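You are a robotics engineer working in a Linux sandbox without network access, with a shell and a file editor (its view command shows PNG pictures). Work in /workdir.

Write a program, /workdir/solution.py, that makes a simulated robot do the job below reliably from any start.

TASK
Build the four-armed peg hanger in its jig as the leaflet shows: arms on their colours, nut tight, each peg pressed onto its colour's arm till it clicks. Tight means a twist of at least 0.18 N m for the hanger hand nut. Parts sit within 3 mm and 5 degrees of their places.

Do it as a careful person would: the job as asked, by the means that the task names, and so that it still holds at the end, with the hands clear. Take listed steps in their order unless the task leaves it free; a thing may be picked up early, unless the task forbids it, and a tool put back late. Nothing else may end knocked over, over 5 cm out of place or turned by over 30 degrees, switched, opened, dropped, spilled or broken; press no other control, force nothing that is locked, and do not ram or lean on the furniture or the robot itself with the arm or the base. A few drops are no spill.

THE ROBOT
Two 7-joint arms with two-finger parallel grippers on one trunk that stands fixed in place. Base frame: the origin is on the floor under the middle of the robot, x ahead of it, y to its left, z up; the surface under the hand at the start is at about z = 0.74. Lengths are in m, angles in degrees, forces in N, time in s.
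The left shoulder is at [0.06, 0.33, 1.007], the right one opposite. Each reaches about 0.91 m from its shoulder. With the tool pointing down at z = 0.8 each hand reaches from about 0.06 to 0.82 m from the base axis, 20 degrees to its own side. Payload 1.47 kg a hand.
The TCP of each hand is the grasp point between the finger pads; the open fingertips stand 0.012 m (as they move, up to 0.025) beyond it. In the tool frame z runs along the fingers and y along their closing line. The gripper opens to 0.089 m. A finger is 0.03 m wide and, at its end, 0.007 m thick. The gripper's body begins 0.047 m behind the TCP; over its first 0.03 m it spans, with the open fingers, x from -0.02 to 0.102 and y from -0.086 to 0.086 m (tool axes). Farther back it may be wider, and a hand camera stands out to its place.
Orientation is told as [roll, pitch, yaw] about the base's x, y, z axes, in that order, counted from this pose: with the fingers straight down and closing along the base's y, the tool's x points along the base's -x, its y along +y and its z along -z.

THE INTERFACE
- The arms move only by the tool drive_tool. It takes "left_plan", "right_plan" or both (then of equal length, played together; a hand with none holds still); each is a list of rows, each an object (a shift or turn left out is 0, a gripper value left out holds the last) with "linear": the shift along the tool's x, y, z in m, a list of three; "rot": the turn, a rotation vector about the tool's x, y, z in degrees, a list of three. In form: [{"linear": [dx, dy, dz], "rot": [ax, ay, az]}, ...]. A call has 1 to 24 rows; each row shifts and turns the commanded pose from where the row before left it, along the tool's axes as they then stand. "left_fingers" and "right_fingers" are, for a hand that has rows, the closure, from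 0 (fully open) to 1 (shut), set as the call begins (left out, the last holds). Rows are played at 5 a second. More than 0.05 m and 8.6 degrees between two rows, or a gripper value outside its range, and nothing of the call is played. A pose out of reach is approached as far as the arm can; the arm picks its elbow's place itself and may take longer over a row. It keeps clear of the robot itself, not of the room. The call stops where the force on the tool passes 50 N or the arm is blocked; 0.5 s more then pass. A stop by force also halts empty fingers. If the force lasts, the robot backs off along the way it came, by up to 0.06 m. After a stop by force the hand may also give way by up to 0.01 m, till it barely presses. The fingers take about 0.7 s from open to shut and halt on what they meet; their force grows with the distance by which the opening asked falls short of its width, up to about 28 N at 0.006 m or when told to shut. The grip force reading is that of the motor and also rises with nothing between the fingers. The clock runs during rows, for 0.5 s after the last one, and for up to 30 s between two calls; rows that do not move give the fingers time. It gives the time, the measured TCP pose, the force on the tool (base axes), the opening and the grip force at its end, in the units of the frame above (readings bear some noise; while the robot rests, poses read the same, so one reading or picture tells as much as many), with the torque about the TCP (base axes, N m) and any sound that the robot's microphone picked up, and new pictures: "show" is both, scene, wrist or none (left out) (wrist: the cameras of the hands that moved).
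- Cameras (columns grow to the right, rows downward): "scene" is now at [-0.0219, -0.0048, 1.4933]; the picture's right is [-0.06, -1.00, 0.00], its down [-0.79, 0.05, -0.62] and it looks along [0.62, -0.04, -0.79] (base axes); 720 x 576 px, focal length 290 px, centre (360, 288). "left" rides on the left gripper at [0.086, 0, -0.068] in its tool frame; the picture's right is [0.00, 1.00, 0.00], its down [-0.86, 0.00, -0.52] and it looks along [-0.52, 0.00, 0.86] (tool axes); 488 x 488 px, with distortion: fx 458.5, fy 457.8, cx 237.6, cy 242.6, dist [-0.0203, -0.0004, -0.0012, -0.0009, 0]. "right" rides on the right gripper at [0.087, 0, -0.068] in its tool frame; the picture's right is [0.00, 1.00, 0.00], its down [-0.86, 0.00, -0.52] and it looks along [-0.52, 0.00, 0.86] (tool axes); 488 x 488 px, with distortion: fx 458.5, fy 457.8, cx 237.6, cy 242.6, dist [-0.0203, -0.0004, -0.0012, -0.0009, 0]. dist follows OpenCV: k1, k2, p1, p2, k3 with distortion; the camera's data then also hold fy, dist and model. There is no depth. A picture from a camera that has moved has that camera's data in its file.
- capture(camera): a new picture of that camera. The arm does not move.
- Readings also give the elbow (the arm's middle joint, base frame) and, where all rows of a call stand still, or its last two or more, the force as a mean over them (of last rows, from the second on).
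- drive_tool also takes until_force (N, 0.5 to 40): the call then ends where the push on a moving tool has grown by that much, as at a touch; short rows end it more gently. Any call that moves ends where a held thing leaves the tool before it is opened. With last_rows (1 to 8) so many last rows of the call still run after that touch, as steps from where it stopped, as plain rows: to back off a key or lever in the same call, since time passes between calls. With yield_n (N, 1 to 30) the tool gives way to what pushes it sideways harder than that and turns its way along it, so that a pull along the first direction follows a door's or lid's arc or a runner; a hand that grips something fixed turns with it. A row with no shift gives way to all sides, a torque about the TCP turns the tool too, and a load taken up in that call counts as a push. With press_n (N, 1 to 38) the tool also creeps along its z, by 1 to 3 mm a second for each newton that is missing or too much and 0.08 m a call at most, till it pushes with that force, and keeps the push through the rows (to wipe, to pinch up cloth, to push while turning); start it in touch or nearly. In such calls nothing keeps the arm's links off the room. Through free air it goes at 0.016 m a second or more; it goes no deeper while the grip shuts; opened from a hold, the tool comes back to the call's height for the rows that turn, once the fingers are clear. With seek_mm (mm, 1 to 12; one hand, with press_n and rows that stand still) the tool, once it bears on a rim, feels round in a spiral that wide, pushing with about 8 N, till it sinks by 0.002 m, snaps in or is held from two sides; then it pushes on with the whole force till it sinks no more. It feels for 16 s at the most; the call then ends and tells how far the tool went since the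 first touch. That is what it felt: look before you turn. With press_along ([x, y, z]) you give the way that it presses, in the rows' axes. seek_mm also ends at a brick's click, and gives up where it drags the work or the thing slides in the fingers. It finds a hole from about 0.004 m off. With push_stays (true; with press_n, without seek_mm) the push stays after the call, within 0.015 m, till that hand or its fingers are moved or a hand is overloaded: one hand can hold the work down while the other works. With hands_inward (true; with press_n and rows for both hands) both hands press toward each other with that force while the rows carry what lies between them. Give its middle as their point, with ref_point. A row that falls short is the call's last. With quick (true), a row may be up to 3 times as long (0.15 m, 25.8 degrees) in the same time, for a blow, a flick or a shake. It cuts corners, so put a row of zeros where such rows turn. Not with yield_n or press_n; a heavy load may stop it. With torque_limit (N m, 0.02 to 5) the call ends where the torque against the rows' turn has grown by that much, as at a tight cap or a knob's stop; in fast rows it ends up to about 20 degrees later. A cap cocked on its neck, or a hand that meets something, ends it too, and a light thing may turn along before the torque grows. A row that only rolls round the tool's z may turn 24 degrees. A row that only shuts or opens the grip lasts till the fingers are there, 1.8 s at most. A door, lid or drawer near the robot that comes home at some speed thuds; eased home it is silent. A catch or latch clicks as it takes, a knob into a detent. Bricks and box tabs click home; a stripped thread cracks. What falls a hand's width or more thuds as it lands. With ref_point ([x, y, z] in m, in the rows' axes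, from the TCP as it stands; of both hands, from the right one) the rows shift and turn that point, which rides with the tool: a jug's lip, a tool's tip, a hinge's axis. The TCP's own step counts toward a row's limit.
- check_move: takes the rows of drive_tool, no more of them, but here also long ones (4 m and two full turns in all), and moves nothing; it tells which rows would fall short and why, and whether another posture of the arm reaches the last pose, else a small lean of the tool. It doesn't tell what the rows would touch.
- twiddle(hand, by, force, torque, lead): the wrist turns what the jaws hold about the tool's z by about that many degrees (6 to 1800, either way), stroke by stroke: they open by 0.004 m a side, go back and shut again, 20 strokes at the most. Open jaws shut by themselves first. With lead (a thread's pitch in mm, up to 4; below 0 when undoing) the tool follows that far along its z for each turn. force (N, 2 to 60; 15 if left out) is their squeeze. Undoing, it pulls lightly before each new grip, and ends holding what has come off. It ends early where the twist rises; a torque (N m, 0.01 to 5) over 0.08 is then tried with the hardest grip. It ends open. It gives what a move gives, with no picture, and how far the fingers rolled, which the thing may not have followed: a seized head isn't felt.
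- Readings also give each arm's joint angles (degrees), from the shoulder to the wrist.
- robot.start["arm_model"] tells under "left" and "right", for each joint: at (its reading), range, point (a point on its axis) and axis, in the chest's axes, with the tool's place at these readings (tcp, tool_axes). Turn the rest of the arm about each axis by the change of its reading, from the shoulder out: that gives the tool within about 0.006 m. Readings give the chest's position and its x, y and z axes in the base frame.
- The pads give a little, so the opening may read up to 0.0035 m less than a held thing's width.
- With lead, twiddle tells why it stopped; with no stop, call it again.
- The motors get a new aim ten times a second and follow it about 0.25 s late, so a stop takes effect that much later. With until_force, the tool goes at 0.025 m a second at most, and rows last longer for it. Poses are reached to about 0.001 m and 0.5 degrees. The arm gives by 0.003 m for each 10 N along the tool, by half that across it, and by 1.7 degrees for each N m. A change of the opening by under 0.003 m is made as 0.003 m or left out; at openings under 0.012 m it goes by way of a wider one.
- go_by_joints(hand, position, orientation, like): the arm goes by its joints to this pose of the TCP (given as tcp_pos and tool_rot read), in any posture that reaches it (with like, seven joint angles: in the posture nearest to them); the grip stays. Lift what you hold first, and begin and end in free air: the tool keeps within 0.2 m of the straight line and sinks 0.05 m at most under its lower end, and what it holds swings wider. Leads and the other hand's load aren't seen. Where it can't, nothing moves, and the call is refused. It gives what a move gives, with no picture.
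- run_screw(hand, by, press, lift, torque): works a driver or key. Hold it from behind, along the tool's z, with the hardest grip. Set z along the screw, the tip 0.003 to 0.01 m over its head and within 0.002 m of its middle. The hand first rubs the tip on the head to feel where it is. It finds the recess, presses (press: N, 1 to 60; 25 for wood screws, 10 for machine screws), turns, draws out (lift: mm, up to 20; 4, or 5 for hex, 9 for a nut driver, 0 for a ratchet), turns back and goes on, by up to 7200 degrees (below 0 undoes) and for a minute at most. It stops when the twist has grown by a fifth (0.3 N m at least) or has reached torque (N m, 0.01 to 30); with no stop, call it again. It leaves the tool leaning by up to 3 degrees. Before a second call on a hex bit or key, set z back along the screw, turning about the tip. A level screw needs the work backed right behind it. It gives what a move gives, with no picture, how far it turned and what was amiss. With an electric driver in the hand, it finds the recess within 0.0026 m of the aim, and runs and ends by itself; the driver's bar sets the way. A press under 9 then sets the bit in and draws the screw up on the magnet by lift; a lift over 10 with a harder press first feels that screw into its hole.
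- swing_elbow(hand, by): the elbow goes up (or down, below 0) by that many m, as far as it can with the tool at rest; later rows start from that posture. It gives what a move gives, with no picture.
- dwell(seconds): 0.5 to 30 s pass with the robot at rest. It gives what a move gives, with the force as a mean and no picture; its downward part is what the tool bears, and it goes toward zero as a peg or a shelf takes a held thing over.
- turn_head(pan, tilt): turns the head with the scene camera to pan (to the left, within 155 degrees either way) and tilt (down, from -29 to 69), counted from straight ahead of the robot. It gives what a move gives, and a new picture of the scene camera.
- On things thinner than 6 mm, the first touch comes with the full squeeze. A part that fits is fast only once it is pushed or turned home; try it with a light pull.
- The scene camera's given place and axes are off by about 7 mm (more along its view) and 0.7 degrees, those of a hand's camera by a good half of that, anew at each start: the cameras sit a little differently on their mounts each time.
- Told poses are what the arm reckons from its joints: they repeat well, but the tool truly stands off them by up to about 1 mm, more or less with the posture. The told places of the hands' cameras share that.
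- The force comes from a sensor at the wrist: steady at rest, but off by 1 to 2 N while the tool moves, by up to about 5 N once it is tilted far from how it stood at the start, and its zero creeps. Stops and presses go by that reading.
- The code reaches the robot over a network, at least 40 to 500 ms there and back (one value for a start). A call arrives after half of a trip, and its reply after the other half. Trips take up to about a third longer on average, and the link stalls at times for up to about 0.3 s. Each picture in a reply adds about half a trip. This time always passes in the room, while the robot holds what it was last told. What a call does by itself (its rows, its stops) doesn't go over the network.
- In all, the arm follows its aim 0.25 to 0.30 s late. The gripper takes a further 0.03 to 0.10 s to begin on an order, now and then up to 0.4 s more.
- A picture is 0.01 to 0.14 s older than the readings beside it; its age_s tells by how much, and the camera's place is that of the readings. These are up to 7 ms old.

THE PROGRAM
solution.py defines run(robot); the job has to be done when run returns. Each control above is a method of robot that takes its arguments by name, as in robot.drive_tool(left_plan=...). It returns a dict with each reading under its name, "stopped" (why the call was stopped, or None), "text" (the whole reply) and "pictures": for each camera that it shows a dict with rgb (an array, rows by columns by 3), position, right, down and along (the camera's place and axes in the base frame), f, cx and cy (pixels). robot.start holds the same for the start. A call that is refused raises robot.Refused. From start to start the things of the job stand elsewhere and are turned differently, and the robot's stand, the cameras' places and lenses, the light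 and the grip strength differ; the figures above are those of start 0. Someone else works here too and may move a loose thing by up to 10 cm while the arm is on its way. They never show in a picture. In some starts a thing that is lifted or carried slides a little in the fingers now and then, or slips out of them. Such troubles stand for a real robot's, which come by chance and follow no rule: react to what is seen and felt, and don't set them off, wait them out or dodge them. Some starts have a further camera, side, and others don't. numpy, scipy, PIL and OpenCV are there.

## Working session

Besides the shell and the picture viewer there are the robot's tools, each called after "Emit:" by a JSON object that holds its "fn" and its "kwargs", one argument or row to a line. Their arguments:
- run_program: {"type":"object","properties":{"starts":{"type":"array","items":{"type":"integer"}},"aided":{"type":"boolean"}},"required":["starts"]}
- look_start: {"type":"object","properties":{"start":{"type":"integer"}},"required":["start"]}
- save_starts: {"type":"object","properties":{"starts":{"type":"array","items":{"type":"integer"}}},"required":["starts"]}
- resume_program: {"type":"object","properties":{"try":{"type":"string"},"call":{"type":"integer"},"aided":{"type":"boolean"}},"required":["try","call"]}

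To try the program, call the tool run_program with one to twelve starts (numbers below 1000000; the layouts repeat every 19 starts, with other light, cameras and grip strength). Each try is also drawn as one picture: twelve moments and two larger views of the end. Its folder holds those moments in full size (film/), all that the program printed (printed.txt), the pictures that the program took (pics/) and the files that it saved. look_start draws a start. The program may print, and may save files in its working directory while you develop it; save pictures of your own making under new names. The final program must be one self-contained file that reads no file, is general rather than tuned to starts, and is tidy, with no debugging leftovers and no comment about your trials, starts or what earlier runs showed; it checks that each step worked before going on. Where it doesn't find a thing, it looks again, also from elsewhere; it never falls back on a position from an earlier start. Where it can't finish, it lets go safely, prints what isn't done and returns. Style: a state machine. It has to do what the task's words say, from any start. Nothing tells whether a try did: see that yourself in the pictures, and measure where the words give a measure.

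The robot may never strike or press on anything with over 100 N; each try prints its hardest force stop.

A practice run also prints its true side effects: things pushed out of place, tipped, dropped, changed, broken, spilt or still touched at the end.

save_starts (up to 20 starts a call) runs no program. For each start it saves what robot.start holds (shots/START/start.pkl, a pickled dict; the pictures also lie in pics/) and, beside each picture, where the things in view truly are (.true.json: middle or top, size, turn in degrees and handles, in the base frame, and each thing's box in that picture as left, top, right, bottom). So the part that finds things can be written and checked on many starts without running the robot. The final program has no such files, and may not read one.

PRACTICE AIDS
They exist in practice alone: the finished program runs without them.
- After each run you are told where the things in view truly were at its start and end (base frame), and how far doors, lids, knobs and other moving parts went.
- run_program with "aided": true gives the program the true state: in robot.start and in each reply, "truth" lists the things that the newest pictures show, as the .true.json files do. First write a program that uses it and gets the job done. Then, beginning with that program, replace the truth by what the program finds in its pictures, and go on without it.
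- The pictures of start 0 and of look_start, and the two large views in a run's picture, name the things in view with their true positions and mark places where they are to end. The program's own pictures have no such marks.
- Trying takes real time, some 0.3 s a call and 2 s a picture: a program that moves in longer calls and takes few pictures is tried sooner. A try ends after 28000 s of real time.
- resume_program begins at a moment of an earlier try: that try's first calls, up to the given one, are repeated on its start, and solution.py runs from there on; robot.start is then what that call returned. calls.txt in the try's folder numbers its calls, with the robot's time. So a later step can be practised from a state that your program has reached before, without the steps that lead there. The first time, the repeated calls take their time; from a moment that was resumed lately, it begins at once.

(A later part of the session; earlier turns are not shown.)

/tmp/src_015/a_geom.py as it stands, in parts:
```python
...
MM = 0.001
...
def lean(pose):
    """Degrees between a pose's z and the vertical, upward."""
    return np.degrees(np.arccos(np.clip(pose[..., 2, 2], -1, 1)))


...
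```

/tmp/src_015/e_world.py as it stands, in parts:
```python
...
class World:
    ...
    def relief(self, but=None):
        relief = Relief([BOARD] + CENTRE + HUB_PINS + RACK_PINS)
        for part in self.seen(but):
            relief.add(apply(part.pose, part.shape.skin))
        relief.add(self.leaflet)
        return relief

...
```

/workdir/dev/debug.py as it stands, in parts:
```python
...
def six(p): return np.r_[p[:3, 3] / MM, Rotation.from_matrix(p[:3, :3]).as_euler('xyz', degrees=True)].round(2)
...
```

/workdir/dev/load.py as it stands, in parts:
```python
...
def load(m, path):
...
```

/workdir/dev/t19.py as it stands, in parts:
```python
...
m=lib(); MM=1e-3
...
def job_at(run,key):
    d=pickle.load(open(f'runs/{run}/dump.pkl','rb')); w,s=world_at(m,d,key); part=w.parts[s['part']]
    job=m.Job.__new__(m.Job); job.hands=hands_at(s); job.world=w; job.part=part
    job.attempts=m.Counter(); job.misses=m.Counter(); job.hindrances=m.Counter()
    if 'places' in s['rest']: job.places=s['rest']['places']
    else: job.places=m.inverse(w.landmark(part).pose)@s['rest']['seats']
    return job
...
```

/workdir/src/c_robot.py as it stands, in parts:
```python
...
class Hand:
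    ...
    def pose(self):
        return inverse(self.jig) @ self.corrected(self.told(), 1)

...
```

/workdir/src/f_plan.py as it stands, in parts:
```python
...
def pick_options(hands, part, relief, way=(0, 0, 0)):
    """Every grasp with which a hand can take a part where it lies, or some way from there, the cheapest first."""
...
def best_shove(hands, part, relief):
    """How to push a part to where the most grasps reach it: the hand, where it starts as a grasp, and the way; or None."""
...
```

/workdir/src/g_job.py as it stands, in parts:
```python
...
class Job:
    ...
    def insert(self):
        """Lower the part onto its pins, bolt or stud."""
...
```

```bash
cd /workdir && cat src/e_world.py dev/debug.py dev/build.sh dev/t19.py dev/t20.py dev/ed.py dev/st.sh; sed -n 118,195p src/b_vision.py
```

```text
# ---------------------------------------------------------------- what lies where

FLAT = spread((3, 3, 0.2), (0.3, 0.3, 10))      # the doubt about a part that stands on a known level


class Part:
    """A part of the hanger. pose is None while its place is unknown."""

    def __init__(self, shape, colour):
        self.shape, self.colour = shape, colour
        self.pose = None
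        self.doubt = None       # standard deviations of the pose
        self.seat = None        # where it sits in the hanger, once it is there
        self.inspected = False  # whether the pose is good enough to plan a grasp
        self.last_seen = np.zeros(3)

    def __str__(self):
        return f'{self.colour} {self.shape.name}'

    def forget(self):
        if self.pose is not None:
            self.last_seen = self.pose[:3, 3]
        self.pose, self.seat, self.inspected = None, None, False

    def blocks(self):
        return [apply(self.pose, block) for block in self.shape.blocks]


def off_line(arm):
    """How far a seated arm's outer stud lies to the side of where it should."""
    return abs((inverse(arm.seat) @ arm.pose @ shift(STUDS[-1] * MM))[1, 3])


class World:
    """The jig, the leaflet and the parts, as far as they have been seen."""

    def __init__(self):
        self.arms = {colour: Part(ARM, colour) for colour in SEATS}
        self.hub, self.posts = Part(HUB, 'white'), Part(POSTS, 'wood')
        self.hub.pose = self.posts.pose = np.eye(4)
        self.plate, self.nut = Part(PLATE, 'white'), Part(NUT, 'orange')
        self.pegs = [Part(PEG, colour) for colour in PEG_ORDER for _ in STUDS]
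        self.parts = [*self.arms.values(), self.plate, self.nut, *self.pegs]
        self.leaflet = leaflet_points(shift(0.16), -0.45, 0.45)     # as near as it may stand, until it is seen

    def landmark(self, part):
        """What a part is put on, or next to."""
        return self.arms[part.colour] if part.shape is PEG else self.plate if part.shape is NUT else self.hub

    def seen(self, but=None):
        return [part for part in (self.hub, self.posts, *self.parts) if part.pose is not None and part is not but]

    def others(self, but=None):
        """Everything that may hide a part, as (colour, piece)."""
        return ([(None, piece) for piece in CENTRE + HUB_PINS]
                + [(colour, apply(turn('z', angle), box((13, 45), (-12, 12), (-6, 0)))) for colour, angle in SEATS.items()]
                + [(part.colour, block) for part in self.seen(but) for block in part.blocks()])

    def relief(self, but=None):
        relief = Relief([BOARD] + CENTRE + HUB_PINS + RACK_PINS)
        for part in self.seen(but):
            relief.add(apply(part.pose, part.shape.skin))
        relief.add(self.leaflet)
        return relief

    def measure(self, part, guess, doubt, pictures, blinds=(), **options):
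        return measure(part.shape, part.colour, guess, doubt, pictures, self.others(part) + list(blinds), **options)

    def pegs_on(self, arm):
        """The pegs that sit on an arm, from the hub outward."""
        pegs = [peg for peg in self.pegs if peg.colour == arm.colour and peg.seat is not None]
        return sorted(pegs, key=lambda peg: np.linalg.norm(peg.pose[:2, 3]))

    def follow(self, arm, pictures, blinds=()):
        """Measure how a seated arm has swung on its pins, taking its pegs along. Tells whether it was seen."""
        guess = arm.seat @ nudge(step_between(arm.seat, arm.pose) * (0.6, 1, 0, 0, 0, 1))
        fit = self.measure(arm, guess, spread((2, 2, 0.1), (0.1, 0.1, 4)), pictures, blinds, reaches=(24, 12, 6, 3, 2),
                           axes=guess @ shift(np.mean(HOLES) * MM))
        if fit.support < 0.5 or fit.count < 25:
            return False
        change = level(fit.pose, 0) @ inverse(arm.pose)
        for part in [arm] + self.pegs_on(arm):
            part.pose = change @ part.pose
        return True

    def read_rack(self, pictures):
        """Take missing pegs from the rack's pins that are seen to bear one of their colour."""
        head = box((-3, 3), (-4, 0, 4), (20, 30, 40, 46, 52))
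        for pose in RACK:
            if any(np.linalg.norm(part.pose[:3, 3] - pose[:3, 3]) < 15 * MM for part in self.seen()):
                continue
            views = [(picture, picture.project(apply(pose, head))) for picture in pictures]
            views = [(picture, pixels) for picture, pixels in views if picture.shows(pixels).all()]
            shares = {colour: sorted(picture.at(picture.masks[colour], pixels).mean() for picture, pixels in views)
                      for colour in SEATS}
            colour = max(shares, key=lambda colour: sum(shares[colour]))
            missing = [peg for peg in self.pegs if peg.pose is None and peg.colour == colour]
            if missing and len(views) > 1 and shares[colour][-2] > 0.7:
                missing[0].pose, missing[0].doubt, missing[0].inspected = pose, FLAT, True

    def take_stock(self, pictures):
        """Find the loose parts anew in pictures of the whole table."""
        loose = [part for part in self.parts if part.seat is None]
        for part in loose:
            part.forget()
        self.read_rack(pictures)
        for part in loose:
            for clump in self.traces(part, pictures)[:4] if part.pose is None else ():
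                middle = clump.mean(0)
                showing = [picture for picture in pictures if picture.shows(picture.project(middle[None]), 30).all()]
                showing.sort(key=lambda picture: np.linalg.norm(picture.camera[:3, 3] - middle))
                if showing and self.identify(part, clump, showing[:4]):
                    break

    def traces(self, part, pictures, around=None):
        """Clumps of a part's colour that no known thing explains, anywhere on the table or around a point."""
        if around is None:
            spacing, low, high = 4 * MM, SEARCH_FROM, SEARCH_TO
        else:
            spacing, low, high = 2.5 * MM, around[:2] - part.shape.size - 40 * MM, around[:2] + part.shape.size + 40 * MM
        spots = np.stack(np.meshgrid(*map(np.arange, low, high, (spacing, spacing)), [0.0]), -1).reshape(-1, 3)
        leaflet = Relief([])
        leaflet.add(self.leaflet)
        spots = spots[leaflet.under(spots, 0) < TABLE_Z + 15 * MM]
        ground, top = Relief([BOARD]).under(spots, 0), self.relief(part).under(spots, 16 * MM)
        heights = np.arange(spacing / 2, 0.056 if part.shape is PEG else 0.03, spacing)[:, None, None] * (0, 0, 1)
        spots = np.concatenate([spots + ground[:, None] * (0, 0, 1), (spots + top[:, None] * (0, 0, 1))[top > -15 * MM]])
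        points = (spots + heights).reshape(-1, 3).astype(np.float32)
        others = self.others(part)
        views = [(picture, *unexplained(picture, part.colour, others)) for picture in pictures]
        votes = carve(points, views)
        found = clumps(points, np.where(votes >= min(2, len(pictures)), votes, 0), spacing)
        return [clump for clump in found if 0.3 < np.ptp(clump, axis=0).max() / (2 * part.shape.size) < 1.7]

    def identify(self, part, clump, pictures):
        """Take a clump for a part if the part's outline fits it."""
        fit = recognise(part.shape, part.colour, clump, pictures, self.others(part))
        if fit.support < 0.6 or fit.count < 40 or apply(fit.pose, part.shape.cloud)[:, 2].min() < TABLE_Z - 6 * MM:
            return False
        if part.shape is NUT and lean(fit.pose) > 90:
            fit = fit._replace(pose=fit.pose @ shift(z=2 * NUT.middle[2]) @ turn('x', 180))
        part.pose, part.doubt = fit.pose, spread(1, 2)
        ground = BOARD_Z if fit.pose[2, 3] > (BOARD_Z + TABLE_Z) / 2 else TABLE_Z
        if lean(fit.pose) < 7 and abs(fit.pose[2, 3] - ground) < 2.5 * MM:
            flat = self.measure(part, level(fit.pose, ground), FLAT, pictures)
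            if flat.support > fit.support - 0.1:
                part.pose, part.doubt = flat.pose, FLAT
        return True


# ================= development wrapper (not part of the final program)
import pickle, time, traceback, os
np.set_printoptions(suppress=True, linewidth=250, precision=2)
LOG = open('log.txt', 'w'); PICS = []; CALLS = [0]; SNAPS = {}; JOB = [None]
def log(*a): print(*a, file=LOG, flush=True)
def six(p): return np.r_[p[:3, 3] / MM, Rotation.from_matrix(p[:3, :3]).as_euler('xyz', degrees=True)].round(2)
def mmdeg(s): return np.r_[s[:3] / MM, np.degrees(s[3:])].round(2)

class Spy:
    def __init__(self, robot): self._r = robot; self.start = robot.start; self.Refused = robot.Refused
    def __getattr__(self, name):
        def f(**k):
            r = getattr(self._r, name)(**k); CALLS[0] += 1
            if name != 'capture':
                h = k.get('hand') or ('left' if 'left_plan' in k else 'right')
                extra = [l for l in r['text'].splitlines() if not l.startswith(('t:', 'left_', 'right_', 'chest', 'head')) and 'joints allow' not in l]
                extra = [l.replace('the force on the tool changed by as much as was asked; the commanded pose now lies on the row\'s line, as far along as the tool got', 'TOUCH') for l in extra]
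                if abs(r[h + '_elbow'][1]) > 0.46: extra.append(f'ELBOW {r[h + "_elbow"]}')
                o = ' '.join(f'{a[-7:]}={np.round(b, 2)}' for a, b in k.items() if 'plan' not in a and a != 'hand')
                log(f'    #{CALLS[0]} t{r["t"]} {h[0]} {name if name != "drive_tool" else len(k[h + "_plan"])}', o or '', r[h + '_tcp_pos'], r[h + '_tool_rot'] if np.linalg.norm(r[h + '_force']) > 3 else '', 'F', r[h + '_force'], 'T', r[h + '_wrist_torque'], 'w', r[h + '_grip_width'], r[h + '_grip_force'], ' | '.join(extra)[:600])
            return r
        return f

_look = Hand.look
def look(self):
    p = _look(self); p.index = len(PICS)
    PICS.append(dict(hand=self.name, opening=p.opening, told=p.told, told_tool=p.told_tool, focal=p.focal, centre=p.centre, distortion=p.distortion,
                     raw=cv2.imencode('.png', p.raw)[1], tag=STATE[0], call=CALLS[0]))
    log(f'   pic {p.index} #{CALLS[0]} off', mmdeg(self.offset)[:3], 'J', self.reading('joint angles')); return p
Hand.look = look
MEASURES = []
_wm = World.measure
def wm(self, part, guess, doubt, pictures, blinds=(), **o):
    f = _wm(self, part, guess, doubt, pictures, blinds, **o); ax = o.get('axes', guess)
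    log(f'   measure {part} pics {[p.index for p in pictures]} sup {f.support:.2f} n {f.count} pose', six(f.pose), 'step', mmdeg(step_between(ax, f.pose @ inverse(guess) @ ax)))
    MEASURES.append(dict(part=self.parts.index(part) if part in self.parts else -1, guess=guess, doubt=doubt, pics=[p.index for p in pictures], o=o, fit=tuple(f), poses=[q.pose for q in self.parts]))
    return f
World.measure = wm
_rec = recognise
def recognise(shape, colour, clump, pictures, others):
    f = _rec(shape, colour, clump, pictures, others)
    log(f'   recognise {colour} {shape.name} pics {[p.index for p in pictures]} clump {len(clump)} {(clump.mean(0) / MM).round()} sup {f.support:.2f} n {f.count} pose', six(f.pose)); return f

STATE = ['']
STOP = lambda job: False
_lg = Job.open_up
def lg(self, *a):
    if self.seat is not None: log('  let go', self.part, mmdeg(step_between(self.seat, self.hand.pose @ inverse(self.grasp.pose))), self.hand.clicked)
    return _lg(self, *a)
Job.open_up = lg
HAND_KEYS = ('jig', 'mount', 'told_mount', 'offset', 'white_gain', 'aim', 'parked', 'shoulder', 'reply', 'clicked')
def snapshot(job, name):
    idx = lambda p: None if p is None else job.world.parts.index(p)
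    rest = {k: v for k, v in job.__dict__.items() if k not in ('hands', 'world', 'part', 'hand', 'grasp', 'attempts', 'misses', 'hindrances', 'corrections', 'trouble', 'pictures', 'to_review', 'find_jig')}
    return pickle.dumps(dict(state=name, hands={h.name: {k: ({a: b for a, b in h.reply.items() if a not in ('pictures', 'truth')} if k == 'reply' else getattr(h, k)) for k in HAND_KEYS} for h in job.hands},
                parts=[{k: v for k, v in p.__dict__.items() if k != 'shape'} for p in job.world.parts], part=idx(job.part),
                hand=job.hand and job.hand.name, grasp=job.grasp and tuple(job.grasp), rest=rest))
def wrap(name):
    f = getattr(Job, name)
    def g(self, *a):
        STATE[0] = name; SNAPS[CALLS[0], name] = snapshot(self, name); t0 = time.process_time()
        log(f'STATE {name} #{CALLS[0]} {self.part}')
        if name in ('press_home', 'tighten'): log('  short', mmdeg(step_between(self.seat, self.hand.pose @ inverse(self.grasp.pose))), 'seat', six(self.seat))
        if name == 'straighten' and self.hand.clicked: log('  let go', self.part, mmdeg(step_between(self.seat, self.held)), 'True+')
        if name == 'review': log('  OFF', [round(off_line(a) / MM, 1) for a in self.world.arms.values()])
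        if name == 'next_step' and STOP(self): return self.withdraw
        try: r = f(self, *a)
        except Trouble as t: log('TROUBLE', type(t).__name__, t); raise
        except Exception: log('TROUBLE', traceback.format_exc()); raise
        if name == 'survey':
            for h in self.hands: log('  CAL', h.name, six(h.jig), mmdeg(step_between(np.eye(4), h.mount)), (h.told_mount[:3, 3] / MM).round(2), h.white_gain)
            log('  missing', [str(p) for p in self.world.parts if p.pose is None], 'leaflet', (self.world.leaflet[[0, -1]] / MM).round().tolist())
        if name in ('plan', 'pick', 'deliver'): log('  grasp', self.hand.name, six(self.grasp.pose), 'askew', self.grasp.askew, 'w', round(self.grasp.width, 4), round(self.grasp.opening, 4), 'cpu', round(time.process_time() - t0, 1))
        return r
    g.__name__ = name
    setattr(Job, name, g)
for n in 'find_jig survey next_step examine search plan pick deliver set_down insert verify tighten review recover withdraw give_up press_home take_stock straighten realign shove'.split():
    if hasattr(Job, n): wrap(n)

def restore(robot, path, call, name):
    d = pickle.load(open(path, 'rb')); s = pickle.loads(d['snaps'][call, name])
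    job = Job.__new__(Job); job.hands = []; job.world = World(); job.world.leaflet = d['leaflet']
    for n in ('right', 'left'):
        h = Hand.__new__(Hand); h.robot, h.name, h.side, h.clicked = robot, n, 1 if n == 'left' else -1, False; h.__dict__.update(s['hands'][n]); job.hands.append(h)
    for p, v in zip(job.world.parts, s['parts']): p.__dict__.update(v)
    job.part = None if s['part'] is None else job.world.parts[s['part']]
    job.hand = next((h for h in job.hands if h.name == s['hand']), None); g = s['grasp']; job.grasp = g and (Grasp(g[0], g[2], g[3], False) if np.ndim(g[1]) else Grasp(*g))
    job.attempts = Counter(); job.misses = Counter(); job.hindrances = Counter(); job.corrections = Counter(); job.trouble = None; job.calibrated = True; job.seat = None; job.__dict__.update({k: v for k, v in s['rest'].items() if k != 'seats'}); CALLS[0] = call
    return job

def run(robot):
    spy = Spy(robot)
    job = restore(spy, *RESUME) if RESUME else Job(spy)
    try:
        if 'experiment' in globals(): experiment(job)
        else:
            if RESUME: job.find_jig = getattr(job, RESUME[2])
            job.run()
    except Exception: log(traceback.format_exc()); print(traceback.format_exc()[-600:])
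    finally:
        pickle.dump(dict(hands={h.name: {k: getattr(h, k) for k in HAND_KEYS[:5] + ('shoulder',)} for h in job.hands}, pics=PICS, snaps=SNAPS, measures=MEASURES, leaflet=job.world.leaflet.astype(np.float32)), open('dump.pkl', 'wb'))
#!/bin/bash
# build.sh [resume-tuple] [extra file]
cd /workdir; cat src/*.py dev/debug.py > solution.py; echo "RESUME = ${1:-None}" >> solution.py
[ -n "$2" ] && cat $2 >> solution.py
python3 -c "import ast;ast.parse(open('solution.py').read())"; cd /tmp && python3 -c "
import sys,time; t=time.time(); exec(open('/workdir/solution.py').read()); print('ok',round(time.time()-t,1),{k.name:len(v) for k,v in GRASPS.items()})"
import sys,time; sys.path.insert(0,'dev')
from load import *
m=lib(); MM=1e-3
def hands_at(s):
    out=[]
    for n in ('right','left'):
        H=m.Hand.__new__(m.Hand); H.__dict__.update(s['hands'][n]); H.name=n; H.side=1 if n=='left' else -1; out.append(H)
    return out
def job_at(run,key):
    d=pickle.load(open(f'runs/{run}/dump.pkl','rb')); w,s=world_at(m,d,key); part=w.parts[s['part']]
    job=m.Job.__new__(m.Job); job.hands=hands_at(s); job.world=w; job.part=part
    job.attempts=m.Counter(); job.misses=m.Counter(); job.hindrances=m.Counter()
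    if 'places' in s['rest']: job.places=s['rest']['places']
    else: job.places=m.inverse(w.landmark(part).pose)@s['rest']['seats']
    return job
def chain(run,key,fix=None):
    job=job_at(run,key); w,part=job.world,job.part
    if fix is not None: part.pose=fix(part.pose)
    print(run,part,six(part.pose),'leaflet',(w.leaflet[[0,-1]]*1e3).round().tolist())
    for i in range(5):
        t=time.time()
        print('  options',len(m.pick_options(job.hands,part,w.relief(part))))
        try: job.plan()
        except m.Trouble as e: print('  ',e); return
        g=job.grasp; tool=part.pose@g.pose
        print('  pick',job.hand.name,six(g.pose),g.askew,'tool',six(tool)[:3],'lean',round(180-m.lean(tool)),'spare',round(float(job.hand.posture(tool).spare),3),'cpu',round(time.time()-t,1))
        part.pose=None; relief=w.relief()
        c,seat=m.best_seat(job.hand,part,g,job.seats,relief)
        if c<np.inf: print('  seat',round(c,1)); return
        c,pose=m.best_stopover(job.hand,g,*m.stopovers(job.hands,part,job.seats,relief),relief)
        print('  lay',round(c,1),six(pose),'lean',round(180-m.lean(pose@g.pose)))
        roll=six(pose)[3]; rest=min(m.LAYINGS[part.shape],key=lambda l:abs(l[0]-roll))[1]
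        mid=m.apply(pose,part.shape.middle[None])[0]; p=m.shift(*mid[:2],0)@m.turn('z',m.heading(pose))@m.turn('x',rest)@m.frame(-part.shape.middle)
        part.pose=m.raised(p,m.BOARD_Z-m.apply(p,part.shape.cloud)[:,2].min())
if __name__=='__main__':
    chain('015_start45',(188,'plan'))
    chain('015_start48',(208,'plan'))
import sys; sys.path.insert(0,'dev')
from t19 import *
for run,key in (('015_start45',(188,'plan')),('015_start48',(208,'plan'))):
  for first in (0,1):
    job=job_at(run,key); w,part=job.world,job.part
    if first:
        d=pickle.load(open(f'runs/{run}/dump.pkl','rb')); k0=min(k for k in d['snaps'] if k[1]=='next_step'); w0,_=world_at(m,d,k0)
        for a,b in zip(w.parts,w0.parts):
            if a is not part: a.pose,a.seat=b.pose,b.seat
    rel=w.relief(part); t=time.time()
    for dx in (0,3,5,7,9,12,15):
        o=m.pick_options(job.hands,part,rel,(dx*MM,0,0))
        print(run,first,dx,len(o),[(round(float(x.cost),1),x.hand.name[0],round(180-m.lean(part.pose@x.grasp.pose)),round((x.grasp.opening-x.grasp.width)*1e3)) for x in o[:3]])
    print(round(time.time()-t,1)); t=time.time()
    b=m.best_shove(job.hands,part,rel)
    print(b and (b[0].name,six(b[1]),b[2]*1e3),round(time.time()-t,1))
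def sub(path, old, new, n=1):
    s=open(path).read(); assert s.count(old)>=1, (path, old[:70]); open(path,'w').write(s.replace(old,new) if n==0 else s.replace(old,new,n))
A,B,C,D,W,F,G=['/workdir/src/'+x for x in 'a_geom.py b_vision.py c_robot.py d_scene.py e_world.py f_plan.py g_job.py'.split()]
DBG='/workdir/dev/debug.py'
#!/bin/bash
# st.sh run [max lines]
grep "STATE \(shove\|set_down\|insert\|search\|take_stock\|give_up\|withdraw\|realign\|review\)\|TROUBLE\|recognise\|Error\|line " /workdir/runs/$1/log.txt | sed -e 's/  */ /g' -e 's/pics \[[^]]*\] clump [0-9]* \[[^]]*\]//' | cut -c1-130 | head -${2:-50}


def seat_edges(picture, to_camera, reach):
    found = []
    for colour in SEATS:
        points, outward = seat_marks(colour)
        pixels = picture.project(points, to_camera)
        along = unit(picture.project(points + MM * np.cross(outward, (0, 0, 1)), to_camera) - pixels)
        normals = along[:, ::-1] * (1, -1)
        normals *= np.sign(dot(normals, picture.project(points + MM * outward, to_camera) - pixels))[:, None]
        offsets, good = picture.edges(colour, pixels, normals, reach)
        good &= picture.shows(pixels)
        found.append((points[good], (pixels + normals * offsets[:, None])[good], normals[good]))
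    return Edges(picture, *map(np.concatenate, zip(*found)))


def find_hub(picture, height):
    """The hub's edges and its pose in the picture's frame, from four colour patches in their order; or None."""
    spots = []
    for colour in SEATS:
        _, _, stats, centres = cv2.connectedComponentsWithStats(picture.masks[colour].astype(np.uint8))
        centres, areas = centres[1:], stats[1:, cv2.CC_STAT_AREA]
        if not (areas > 80).any():
            return None
        largest = np.argsort(-areas)[:min(14, (areas > 80).sum())]
        spots.append(picture.on_level(centres[largest], height) @ (1, 1j, 0))
    pattern = 28 * MM * np.exp(1j * np.radians(list(SEATS.values())))
    groups = np.array(list(itertools.product(*spots)))
    middles = groups.mean(1)
    turns = np.angle((groups - middles[:, None]) @ pattern.conj())
    errors = abs(groups - middles[:, None] - pattern * np.exp(1j * turns[:, None])).max(1)
    best = errors.argmin()
    if errors[best] > 8 * MM:
        return None
    hub = shift(middles[best].real, middles[best].imag, height) @ turn('z', np.degrees(turns[best]))
    step = np.zeros(6)
    for reach in (10, 6, 3, 2):
        edges = seat_edges(picture, picture.to_camera @ hub @ nudge(step), reach)
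        step = solve(lambda s: misfit(edges, picture.to_camera @ hub @ nudge(s)), step, spread(10, (0.5, 0.5, 10)), reach / 3)
    hub = hub @ nudge(step)
    return (edges, hub) if (abs(misfit(edges, picture.to_camera @ hub)) < 1).sum() > 90 else None


def calibrate(hand, pictures):
    """Fit the camera's mount, and the jig's place on its level, to the seats and posts as seen from several sides."""
    def errors(unknowns):
        mount, jig = nudge(unknowns[:6]), before @ nudge(unknowns[6:])
        misfits = [misfit(edges, inverse(edges.picture.told @ mount) @ jig) for edges in sightings]
        return np.concatenate([each - np.clip(each, -1, 1).mean() for each in misfits])

    seats = [found[0] for found in (find_hub(picture, 0) for picture in pictures) if found]
    if len(seats) < 4:
        return False
    for reach in (None, 5, 2):
        sightings = list(seats)
        for picture in pictures if reach else ():
            blinds = screens(picture, POSTS, 'wood', np.eye(4), [(None, piece) for piece in CENTRE])
            edges = part_edges(picture, POSTS, 'wood', np.eye(4), blinds, reach)[0]
            sightings += [edges] if edges and len(edges.points) > 40 else []
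        before, unknowns = hand.jig, np.r_[step_between(np.eye(4), hand.mount), np.zeros(6)]
        for scale in (2, 1) if reach else (20, 4, 1):
            unknowns = solve(errors, unknowns, np.r_[spread(5, 0.6), spread((20, 20, 0.01), (0.05, 0.05, 5))], scale)
        hand.mount, hand.jig = nudge(unknowns[:6]), level(before @ nudge(unknowns[6:]), before[2, 3])
        for picture in pictures:
            picture.develop()
    return np.median(abs(errors(unknowns))) < 0.8


def white_gain(pictures):
    """The gains that make the bare parts of the hub grey."""
    bare = np.concatenate([apply(turn('z', angle), box((28, 32, 36), (-4, 0, 4), [0])) for angle in (0, 90, 180, 270)])
    white = np.concatenate([picture.at(picture.raw, picture.project(bare)) for picture in pictures]) + 1.0
    return np.median(white.mean(1, keepdims=True) / white, 0)


# ---------------------------------------------------------------- measuring a part

Model = namedtuple('Model', 'shape colour pose others')     # others: what may hide it, as (colour, piece)
```

```bash
cd /workdir && cat dev/load.py; dev/st.sh 019_start64 70; grep -n "STATE plan" runs/019_start64/log.txt | head -20; grep "missing" runs/019_start*/log.txt
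```

```text
import pickle, types, numpy as np, cv2, sys, os
def lib(*names):
    m = types.ModuleType('sol')
    exec(compile(''.join(open(f'/workdir/src/{n}').read() for n in sorted(os.listdir('/workdir/src')) if n.endswith('.py') and (not names or n[0] in names)), 'sol', 'exec'), m.__dict__)
    return m
def load(m, path):
    d = pickle.load(open(path, 'rb'))
    hands = {}
    for n, h in d['hands'].items():
        hands[n] = types.SimpleNamespace(name=n, opening=0.089, **h)
    pics = []
    for p in d['pics']:
        h = hands[p['hand']]; h.opening = p['opening']; h.told = lambda p=p: p['told_tool']
        raw = p['raw'] if getattr(p['raw'], 'ndim', 1) == 3 else cv2.imdecode(p['raw'], 1)
        t = p['told']
        pic = m.Picture(dict(rgb=raw, position=t[:3, 3], right=t[:3, 0], down=t[:3, 1], along=t[:3, 2], f=p['focal'][0], fy=p['focal'][1], cx=p['centre'][0], cy=p['centre'][1], dist=p['distortion']), h)
        pic.tag = p['tag']; pics.append(pic)
    return hands, pics, d
def mont(ims, cols, out='/workdir/pics/m.png', scale=1.0, labels=None):
    ims = [np.ascontiguousarray(i) for i in ims]
    if scale != 1: ims = [cv2.resize(i, None, fx=scale, fy=scale, interpolation=cv2.INTER_AREA if scale < 1 else cv2.INTER_CUBIC) for i in ims]
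    h = max(i.shape[0] for i in ims); w = max(i.shape[1] for i in ims)
    rows = -(-len(ims) // cols); M = np.zeros((rows * h, cols * w, 3), np.uint8)
    for k, i in enumerate(ims):
        i = i.copy()
        cv2.putText(i, str(labels[k] if labels else k), (3, 14), 0, 0.5, (255, 0, 0), 1)
        M[k // cols * h:k // cols * h + i.shape[0], k % cols * w:k % cols * w + i.shape[1]] = i
    cv2.imwrite(out, M[..., ::-1])

np.set_printoptions(suppress=True, linewidth=250, precision=2)
from scipy.spatial.transform import Rotation
def six(p): return np.r_[p[:3, 3] * 1000, Rotation.from_matrix(p[:3, :3]).as_euler('xyz', degrees=True)].round(2)
def world_at(m, d, key):
    w = m.World(); s = pickle.loads(d['snaps'][key]); w.leaflet = d['leaflet']
    for p, v in zip(w.parts, s['parts']): p.__dict__.update(v)
    return w, s
def draw(m, pic, shape, pose, im=None, col=(255, 255, 255), z=1):
    im = cv2.resize(pic.raw, None, fx=z, fy=z, interpolation=cv2.INTER_CUBIC) if im is None else im
    pts, _ = m.outline(pic, shape, pose, 2.0); r, _ = m.rims(pic, shape, pose)
    for u in pic.project(m.apply(pose, np.r_[pts, r])): cv2.circle(im, tuple(np.rint((u + .5) * z - .5).astype(int).tolist()), 0, col, -1)
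    return im
 recognise yellow arm  sup 0.96 n 434 pose [ 59.78 179.15 -85.04 -6.7 -0. 0.2 ]
 recognise blue arm  sup 0.99 n 359 pose [143.41 249.56 -85.76 -0.82 0.11 -5.34]
 recognise green arm  sup 0.98 n 439 pose [ 173.64 -53.75 -87.12 -134.96 0.39 -90.25]
 recognise pink arm  sup 1.00 n 381 pose [ 74.06 -273.56 -86.4 0.87 -0.11 64.99]
 recognise white clamp plate  sup 0.98 n 330 pose [ 34.96 340.89 -85.76 0. -0.95 -116.4 ]
 recognise orange nut  sup 0.99 n 180 pose [ -28.72 -372.76 -85.88 -0.12 -0.33 -125.89]
 recognise yellow peg  sup 0.88 n 94 pose [-120.09 -185.01 -85.29 -0.25 -0.14 -179.79]
 recognise blue arm  sup 0.98 n 664 pose [144.23 250.02 -85.78 1.55 0.22 -5.34]
STATE set_down #87 blue arm
 recognise blue arm  sup 0.99 n 663 pose [ 30.18 -181.34 -86.2 -1.26 0.08 -89.92]
STATE insert #122 blue arm
 recognise yellow arm  sup 1.00 n 674 pose [ 60.04 180.3 -85.86 2.38 0.19 0.05]
STATE insert #151 yellow arm
 recognise pink arm  sup 0.98 n 658 pose [ 74.96 -274.28 -85.7 0.1 -0.02 64.97]
STATE insert #183 pink arm
 recognise green arm  sup 0.98 n 636 pose [ 174.57 -53.72 -87.35 -135.9 0.05 -90.24]
TROUBLE Lost no grasp reaches it
 recognise green arm  sup 0.99 n 643 pose [ 174.57 -53.76 -87.63 -135.99 0.07 -90.24]
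TROUBLE Lost no grasp reaches it
 recognise green arm  sup 0.98 n 652 pose [ 174.62 -53.84 -87.46 -136.04 0.1 -90.24]
TROUBLE Lost no grasp reaches it
 recognise green arm  sup 0.98 n 632 pose [ 174.55 -53.81 -87.5 -135.91 0.05 -90.26]
TROUBLE Lost no grasp reaches it
STATE take_stock #224 green arm
 recognise green arm  sup 0.98 n 438 pose [ 173.93 -53.7 -88.09 -135.16 0.45 -90.19]
 recognise white clamp plate  sup 0.90 n 296 pose [ 34.7 340.84 -85.56 -0.73 -0.22 -68.88]
 recognise orange nut  sup 1.00 n 180 pose [ -28.88 -372.09 -85.96 -0.24 1.01 -80.3 ]
 recognise yellow peg  sup 0.88 n 97 pose [-120.25 -184.66 -85.33 -0.32 -0.21 179.51]
 recognise green arm  sup 0.90 n 615 pose [ 174.28 -54.03 -87.56 -135.33 0.3 -90.26]
TROUBLE Lost no grasp reaches it
 recognise green arm  sup 0.97 n 648 pose [ 174.62 -53.66 -87.48 -135.89 0.11 -90.23]
TROUBLE Lost no grasp reaches it
 recognise green arm  sup 0.97 n 633 pose [ 174.57 -53.66 -87.44 -136.01 0.09 -90.22]
TROUBLE Lost no grasp reaches it
 recognise green arm  sup 0.98 n 652 pose [ 174.64 -53.43 -87.57 -136.03 0.12 -90.22]
TROUBLE Lost no grasp reaches it
STATE take_stock #289 green arm
 recognise green arm  sup 0.97 n 437 pose [ 173.87 -53.59 -87.98 -134.51 0.59 -90.21]
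 recognise white clamp plate  sup 0.92 n 303 pose [ 34.73 340.82 -85.56 -0.7 -0.33 -63.66]
 recognise orange nut  sup 1.00 n 176 pose [ -28.51 -372.63 -85.75 0.73 0.29 -138.7 ]
 recognise green arm  sup 0.81 n 560 pose [ 174.23 -53.57 -87.27 -134.86 0.12 -90.23]
STATE shove #330 green arm
 recognise green arm  sup 0.99 n 672 pose [ 180.02 -53.89 -87.64 -137.26 0.02 -91.91]
STATE set_down #360 green arm
 recognise green arm  sup 0.99 n 661 pose [ 94.52 237.9 -72.54 -136.52 0.1 59.68]
STATE set_down #388 green arm
 recognise green arm  sup 1.00 n 653 pose [ 64.34 217.63 -85.83 0.54 -0.1 151.17]
STATE insert #417 green arm
 recognise white clamp plate  sup 0.83 n 428 pose [ 35.3 341.02 -85.47 -0.03 0.16 34.89]
STATE insert #448 white clamp plate
 recognise orange nut  sup 1.00 n 242 pose [ -28.61 -373.45 -85.36 -1.08 -0.18 -54.53]
STATE insert #477 orange nut
STATE insert #502 pink peg
TROUBLE Dropped it left the fingers
STATE search #531 pink peg
 recognise pink peg  sup 0.88 n 223 pose [ -3.06 -175.73 -84.79 -0.11 -0.08 160.67]
STATE insert #558 pink peg
STATE insert #583 pink peg
STATE insert #620 yellow peg
STATE insert #648 yellow peg
STATE insert #678 yellow peg
STATE insert #706 blue peg
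STATE insert #734 blue peg
STATE insert #760 blue peg
STATE insert #799 green peg
STATE insert #827 green peg
TROUBLE Trouble it does not click
STATE realign #838 green peg
STATE insert #848 green peg
STATE insert #875 green peg
99:STATE plan #76 blue arm
144:STATE plan #106 blue arm
195:STATE plan #137 yellow arm
246:STATE plan #168 pink arm
296:STATE plan #199 green arm
310:STATE plan #207 green arm
324:STATE plan #215 green arm
338:STATE plan #223 green arm
393:STATE plan #264 green arm
407:STATE plan #272 green arm
421:STATE plan #280 green arm
435:STATE plan #288 green arm
489:STATE plan #330 green arm
512:STATE plan #347 green arm
557:STATE plan #378 green arm
600:STATE plan #406 green arm
648:STATE plan #434 white clamp plate
700:STATE plan #466 orange nut
740:STATE plan #488 pink peg
786:STATE plan #517 pink peg
runs/019_start50/log.txt:  missing [] leaflet [[245.0, -159.0, -96.0], [529.0, 315.0, 175.0]]
runs/019_start53/log.txt:  missing [] leaflet [[267.0, -293.0, -96.0], [496.0, 210.0, 175.0]]
runs/019_start54/log.txt:  missing ['green arm'] leaflet [[148.0, -314.0, -96.0], [520.0, 285.0, 175.0]]
runs/019_start64/log.txt:  missing [] leaflet [[204.0, -298.0, -96.0], [501.0, 162.0, 175.0]]
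runs/019_start67/log.txt:  missing [] leaflet [[240.0, -264.0, -96.0], [553.0, 189.0, 175.0]]
runs/019_start75/log.txt:  missing [] leaflet [[237.0, -254.0, -96.0], [509.0, 222.0, 175.0]]
```

```bash
cd /workdir && cat > dev/t30.py <<'E'
import sys; sys.path.insert(0,'dev')
from t19 import *
run,key='019_start64',(199,'plan')
job=job_at(run,key); w,part=job.world,job.part
L=w.leaflet.copy()
for off in (-3,0,2):
    w.leaflet=L+np.float32((off*MM,0,0)); rel=w.relief(part)
    for dx in (-12,-8,-4,0,2,3,4,5,6,7,8,10,12):
        o=m.pick_options(job.hands,part,rel,(dx*MM,0,0))
        print(off,dx,len(o),sum(x.cost<m.DARING for x in o),[(round(float(x.cost),1),x.hand.name[0],round(180-m.lean(part.pose@x.grasp.pose)),round((x.grasp.opening-x.grasp.width)*1e3),x.grasp.askew) for x in o[:2]])
    t=time.time(); b=m.best_shove(job.hands,part,rel)
    print(b and (b[0].name,six(b[1].pose),b[2]*1e3),round(time.time()-t,1))
E
python3 dev/t30.py; ls runs/019_start64/film | head -20; sed -n 485,560p runs/019_start64/log.txt | cut -c1-220
```

```text
-3 -12 0 0 []
-3 -8 0 0 []
-3 -4 0 0 []
-3 0 0 0 []
-3 2 50 0 [(27.1, 'r', 20, 5, True), (27.2, 'r', 20, 5, True)]
-3 3 36 0 [(27.1, 'r', 20, 5, True), (27.2, 'r', 20, 5, True)]
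-3 4 0 0 []
-3 5 0 0 []
-3 6 0 0 []
-3 7 0 0 []
-3 8 0 0 []
-3 10 0 0 []
-3 12 0 0 []
None 1.7
0 -12 0 0 []
0 -8 0 0 []
0 -4 0 0 []
0 0 0 0 []
0 2 50 0 [(27.1, 'r', 20, 5, True), (27.2, 'r', 20, 5, True)]
0 3 52 19 [(12.0, 'l', 14, 5, True), (12.0, 'l', 14, 5, True)]
0 4 53 52 [(11.1, 'r', 20, 5, True), (11.2, 'r', 20, 5, True)]
0 5 53 28 [(11.1, 'r', 20, 5, True), (11.2, 'r', 20, 5, True)]
0 6 55 0 [(27.1, 'r', 20, 5, True), (27.2, 'r', 20, 5, True)]
0 7 31 0 [(27.1, 'r', 20, 5, True), (27.2, 'r', 20, 5, True)]
0 8 0 0 []
0 10 0 0 []
0 12 0 0 []
None 1.9
2 -12 0 0 []
2 -8 0 0 []
2 -4 0 0 []
2 0 0 0 []
2 2 50 0 [(27.1, 'r', 20, 5, True), (27.2, 'r', 20, 5, True)]
2 3 52 19 [(12.0, 'l', 14, 5, True), (12.0, 'l', 14, 5, True)]
2 4 53 52 [(11.1, 'r', 20, 5, True), (11.2, 'r', 20, 5, True)]
2 5 53 52 [(8.4, 'l', 14, 9, True), (9.0, 'l', 14, 9, True)]
2 6 55 53 [(8.3, 'r', 20, 9, True), (8.4, 'r', 20, 9, True)]
2 7 55 29 [(8.3, 'r', 20, 9, True), (8.4, 'r', 20, 9, True)]
2 8 55 0 [(27.1, 'r', 20, 5, True), (27.2, 'r', 20, 5, True)]
2 10 0 0 []
2 12 0 0 []
('right', array([ -5.9 , -10.41, -26.03,  44.97, -10.04, 170.12]), array([ 6.  , -0.03,  0.  ])) 1.9
00_0s.png
01_52s.png
02_94s.png
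03_152s.png
04_242s.png
05_374s.png
06_520s.png
07_721s.png
08_888s.png
09_1112s.png
10_1299s.png
11_1598s.png
    #328 t620.7 r 9  [0.5829, -0.0714, 0.841]  F [-0.1, 0.4, -0.2] T [-0.05, -0.04, 0.01] w 0.0887 0.0 
    #329 t622.2 r swing_elbow by=0.03 [0.583, -0.0714, 0.8414]  F [-0.6, 0.5, -0.2] T [-0.07, -0.12, 0.03] w 0.0887 0.0 
   pic 100 #330 off [-0.49  0.51 -0.07] J [50.1, 31.5, -23.5, 99.1, -0.1, 51.4, 89.9]
   recognise green arm pics [98, 99, 100] clump 4225 [178. -54. -87.] sup 0.81 n 560 pose [ 174.23  -53.57  -87.27 -134.86    0.12  -90.23]
STATE plan #330 green arm
  grasp right [ -5.93  -7.48 -27.65  37.99 -11.2  171.35] askew False w 0 0 cpu 2.2
STATE shove #330 green arm
    #331 t628.6 r 12 fingers=1.0 [0.5734, -0.0693, 0.8503]  F [-0.3, 0.4, -0.4] T [-0.04, -0.07, 0.01] w 0.0 22.7 
    #332 t631.6 r 11 fingers=1.0 [0.5645, -0.0673, 0.8196]  F [-0.2, 0.5, -0.2] T [-0.07, -0.04, 0.01] w 0.0 22.1 
   pic 101 #333 off [-0.48  0.54  0.29] J [31.5, 29.8, 1.4, 102.2, -21.9, 51.2, -41.7]
   measure green arm pics [101] sup 0.93 n 161 pose [ 174.43  -55.    -88.04 -135.77    0.17  -90.27] step [ 1.42  0.39  0.69 -0.91 -0.01  0.07]
    #334 t633.1 r 2  [0.5691, -0.0745, 0.7974]  F [-0.5, 0.5, -0.4] T [-0.06, -0.09, 0.02] w 0.0 22.2 
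    #335 t635.0 r 6 l_force=5 [0.572, -0.08, 0.7767]  F [-0.1, 0.8, 0.1] T [-0.08, -0.02, -0.01] w 0.0 22.1 
    #336 t636.2 r 2  [0.5719, -0.0796, 0.7765]  F [-0.4, 0.7, -0.2] T [-0.08, -0.07, 0.01] w 0.0 22.4 
    #337 t637.4 r 2  [0.5711, -0.0794, 0.7754]  F [-0.4, 0.6, -0.5] T [-0.08, -0.07, 0.01] w 0.0 23.1 
    #338 t638.9 r 4 l_force=4 [0.5792, -0.0796, 0.7757]  F [-0.5, 0.7, 0.3] T [-0.07, -0.07, 0.01] w 0.0 22.9 
    #339 t640.3 r 3  [0.574, -0.0687, 0.8189]  F [-0.6, 0.4, -0.3] T [-0.04, -0.11, 0.03] w 0.0 23.0 
STATE examine #339 green arm
    #340 t643.3 r 11  [0.5898, -0.0863, 0.8419]  F [-0.5, 0.3, -0.3] T [-0.01, -0.09, 0.0] w 0.0 22.5 
    #341 t645.1 r 2 fingers=0.0 [0.5898, -0.0863, 0.8419]  F [-0.5, 0.4, -0.3] T [-0.03, -0.07, 0.0] w 0.0887 0.0 
   pic 102 #342 off [-0.72  0.33 -0.51] J [6.1, 31.0, 22.1, 98.4, -14.5, 53.2, -130.6]
    #343 t648.9 r 14  [0.5867, -0.0969, 0.8418]  F [-0.7, 0.3, 0.2] T [-0.02, -0.11, -0.02] w 0.0887 0.1 
   pic 103 #344 off [-0.64  0.43 -0.09] J [15.3, 22.9, 7.1, 111.8, 8.4, 36.2, -44.7]
    #345 t652.7 r 13  [0.5851, -0.1031, 0.8836]  F [-0.8, 0.1, 0.1] T [0.02, -0.12, -0.02] w 0.0887 0.1 
    #346 t656.2 r 14  [0.5841, -0.1086, 0.8373]  F [-0.6, 0.4, 0.0] T [-0.01, -0.1, -0.03] w 0.0887 0.0 
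   pic 104 #347 off [-0.54 -0.17  0.89] J [38.0, 23.5, -18.2, 112.5, 24.3, 38.1, 123.6]
   recognise green arm pics [102, 103, 104] clump 4420 [183. -54. -87.] sup 0.99 n 672 pose [ 180.02  -53.89  -87.64 -137.26    0.02  -91.91]
STATE plan #347 green arm
  grasp left [  0.   -11.74 -15.34 -30.     0.     0.  ] askew True w 0.0206 0.026 cpu 1.8
STATE pick #347 green arm
    #348 t661.6 r 9  [0.4851, -0.2682, 0.9657]  F [-0.4, 0.3, -0.2] T [0.0, -0.07, 0.0] w 0.0887 0.0 
    #349 t664.1 r 9  [0.37, -0.4501, 1.0785]  F [-0.4, 0.5, -0.1] T [-0.03, -0.07, 0.0] w 0.0887 0.1 
    #350 t665.6 r swing_elbow by=0.03 [0.3697, -0.4497, 1.0782]  F [-0.3, 0.5, -0.2] T [-0.03, -0.06, 0.0] w 0.0887 0.1 
    #351 t669.6 l 16 fingers=0.71 [0.5795, -0.0834, 0.8142]  F [1.0, 0.5, -0.1] T [-0.07, 0.13, 0.0] w 0.0255 0.0 
   pic 105 #352 off [ 0.19 -0.22 -0.06] J [22.6, 43.3, 23.4, 86.6, -33.3, 46.9, -31.3]
   measure green arm pics [105] sup 1.00 n 247 pose [ 180.18  -53.34  -87.91 -137.25    0.97  -91.64] step [-0.55  0.09  0.3   0.01 -0.88  0.46]
    #353 t671.3 l 2  [0.5835, -0.0834, 0.7918]  F [0.8, 0.5, 0.2] T [-0.07, 0.11, 0.0] w 0.0255 0.1 
    #354 t672.5 l 2  [0.5844, -0.0842, 0.7918]  F [0.8, 0.4, 0.3] T [-0.06, 0.12, 0.0] w 0.0255 0.2 
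    #355 t674.4 l 6 l_force=5 [0.5897, -0.0842, 0.7709]  F [1.1, 0.3, 0.1] T [-0.05, 0.15, 0.01] w 0.0255 0.1 
    #356 t675.6 l 2  [0.5895, -0.0841, 0.771]  F [1.1, 0.3, 0.1] T [-0.04, 0.15, 0.01] w 0.0255 0.1 
    #357 t676.9 l 2 fingers=1.0 [0.5893, -0.0837, 0.7709]  F [1.0, 0.4, 0.2] T [-0.06, 0.14, 0.01] w 0.0204 28.2 
    #358 t678.3 l 3 l_force=12 [0.5887, -0.0841, 0.7855]  F [0.9, 0.4, -0.3] T [-0.06, 0.12, 0.0] w 0.0204 27.8 
    #359 t679.4 l 2  [0.5886, -0.0838, 0.8052]  F [1.0, 0.2, -0.1] T [-0.03, 0.14, 0.01] w 0.0204 28.1 
   pic 106 #360 off [ 0.59 -0.3   0.28] J [22.3, 46.1, 24.1, 83.5, -35.0, 48.2, -30.9]
   measure green arm pics [106] sup 0.99 n 159 pose [ 179.93  -52.84  -53.2  -136.61    0.61  -91.49] step [-0.72  0.2  -0.08  0.66  0.27 -0.16]
   measure green arm pics [106] sup 0.98 n 161 pose [ 180.18  -52.73  -53.64 -138.14   -0.18  -91.66] step [-0.86 -0.    0.48 -0.88  1.08 -0.16]
  grasp left [  0.55 -12.03 -15.07 -30.66  -0.06   0.22] askew True w 0.0204 0.026 cpu 0.2
STATE deliver #360 green arm
  grasp left [  0.55 -12.03 -15.07 -30.66  -0.06   0.22] askew True w 0.0204 0.026 cpu 0.0
STATE set_down #360 green arm
    #361 t684.0 l 14  [0.5442, 0.0701, 0.899]  F [1.2, 0.3, -0.3] T [-0.05, 0.16, 0.03] w 0.0204 28.2 
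    #362 t687.5 l 13  [0.5039, 0.2084, 0.8076]  F [1.0, 0.3, -0.1] T [-0.05, 0.12, 0.04] w 0.0204 27.9 
   pic 107 #363 off [ 0.21 -0.04  0.36] J [12.7, 19.8, 4.0, 117.8, -5.0, 54.4, 79.8]
   measure green arm pics [107] sup 0.96 n 156 pose [  91.64  239.09  -50.7  -137.36   -0.18   59.83] step [-0.08 -0.04 -0.03 -0.31  0.28  0.09]
   measure green arm pics [107] sup 0.97 n 158 pose [  91.55  239.13  -50.9  -137.9    -0.74   59.7 ] step [-0.11 -0.11  0.21 -0.86  0.86  0.1 ]
    #364 t688.9 l 1  [0.5055, 0.2077, 0.7959]  F [1.1, 0.4, -0.1] T [-0.06, 0.15, 0.05] w 0.0204 28.1 
    #365 t691.3 l 8 l_force=2 [0.5059, 0.2078, 0.7854]  F [0.9, 0.5, 0.7] T [-0.1, 0.17, 0.03] w 0.0204 28.1 stopped in row 8 (left hand): TOUCH
    #366 t692.2 l 1  [0.5057, 0.2077, 0.7873]  F [1.0, 0.5, -0.4] T [-0.08, 0.13, 0.04] w 0.0204 28.0 
    #367 t693.4 l 2 fingers=0.7 [0.5068, 0.2066, 0.7884]  F [1.1, 0.7, 0.0] T [-0.1, 0.15, 0.05] w 0.0258 0.0 
    #368 t694.5 l 2 fingers=0.64 [0.5086, 0.2053, 0.7881]  F [0.9, 0.4, 0.0] T [-0.07, 0.12, 0.04] w 0.032 0.0 
    #369 t695.7 l 2 fingers=0.57 [0.5111, 0.2051, 0.7896]  F [1.1, 0.1, 0.3] T [-0.02, 0.14, 0.03] w 0.0381 0.1 
    #370 t697.1 l 3  [0.5137, 0.2032, 0.8029]  F [1.1, 0.2, -0.2] T [-0.03, 0.15, 0.03] w 0.0381 0.1 
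    #371 t698.2 l 2  [0.5197, 0.1995, 0.8339]  F [1.1, 0.3, 0.0] T [-0.04, 0.16, 0.04] w 0.0381 0.0 
STATE examine #371 green arm
    #372 t700.4 l 3  [0.5054, 0.2177, 0.8572]  F [1.1, 0.5, 0.2] T [-0.07, 0.15, 0.01] w 0.0381 0.1 
    #373 t702.7 l 2 fingers=0.0 [0.5041, 0.2188, 0.8568]  F [1.0, 0.4, 0.2] T [-0.06, 0.14, 0.02] w 0.0887 0.1 
   pic 108 #374 off [ 0.28 -0.31  0.38] J [10.4, 6.5, 3.8, 128.8, -0.9, 44.6, 74.8]
    #375 t706.6 l 14  [0.5086, 0.2057, 0.8569]  F [0.9, 0.6, -0.1] T [-0.1, 0.12, 0.01] w 0.0887 0.1 
   pic 109 #376 off [ 0.29 -0.34  0.  ] J [4.8, 7.8, 11.0, 127.2, -2.7, 44.9, -27.4]
    #377 t710.5 l 14  [0.4937, 0.2047, 0.8574]  F [1.1, 0.4, 0.0] T [-0.06, 0.16, 0.02] w 0.0887 0.1 
   pic 110 #378 off [ 0.31 -0.29  0.13] J [-1.7, 5.6, 18.0, 130.1, -2.8, 44.4, -131.9]
   recognise green arm pics [108, 109, 110] clump 4405 [ 92. 240. -74.] sup 0.99 n 661 pose [  94.52  237.9   -72.54 -136.52    0.1    59.68]
STATE plan #378 green arm
  grasp left [-30.29 -17.53  -9.71 -50.85  -8.95  10.81] askew True w 0.0192 0.033 cpu 2.3
STATE pick #378 green arm
    #379 t717.4 l 14 fingers=0.63 [0.4903, 0.2008, 0.843]  F [1.1, 0.3, 0.5] T [-0.04, 0.15, -0.01] w 0.0326 0.1 
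```

```bash
cd /workdir && ls runs/019_start64 shots | head -40; python3 - <<'E'
import json,glob
for s in (7,12,15,16,10,18):
    fs=glob.glob(f'shots/{s}/**/*scene.true.json',recursive=True)
    for f in fs[:1]:
        d=json.load(open(f))
        things=d if isinstance(d,list) else d.get('things',d)
        for t in things:
            n=t.get('name','')
            if 'leaf' in n or 'jig' in n or 'hub' in n: print(s,{k:v for k,v in t.items() if k!='box'})
E
grep -h "CAL right" runs/019_start*/log.txt
```

```text
runs/019_start64:
calls.txt
dump.pkl
film
film.png
log.txt
pics
printed.txt
solution.py

shots:
0
1
10
11
12
13
14
15
16
17
18
2
3
4
5
6
7
8
9
  CAL right [411.39 -30.33 839.13   0.     0.    -0.13] [  2.67   0.31 -13.93  -0.23   0.26   0.05] [ 84.49  -0.17 -63.7 ] [0.96 0.99 1.05]
  CAL right [511.24 -81.19 839.32   0.     0.    -0.15] [ 2.82  0.58 -3.21 -0.68 -0.04  0.28] [ 86.47  -0.19 -66.73] [0.96 1.   1.05]
  CAL right [561.42 -80.27 839.17   0.     0.    -0.05] [ 2.84 -4.15 -3.04  0.03  0.14 -0.21] [ 86.34   0.17 -67.18] [0.97 1.   1.04]
  CAL right [410.62 -29.74 839.16   0.     0.    -0.08] [ 0.73 -3.95 -3.87  0.23  0.23  0.03] [ 86.37  -0.   -67.06] [0.98 1.   1.01]
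  CAL right [611.47 -29.12 839.2    0.     0.     0.04] [-1.29  1.08 -7.55  0.47  0.04  0.3 ] [ 86.34   0.05 -66.63] [0.95 1.   1.05]
  CAL right [661.6  -29.19 839.47   0.     0.     0.02] [ 3.87 -3.82 -4.55 -0.27  0.14 -0.18] [ 86.38   0.01 -66.72] [0.94 0.99 1.08]
```

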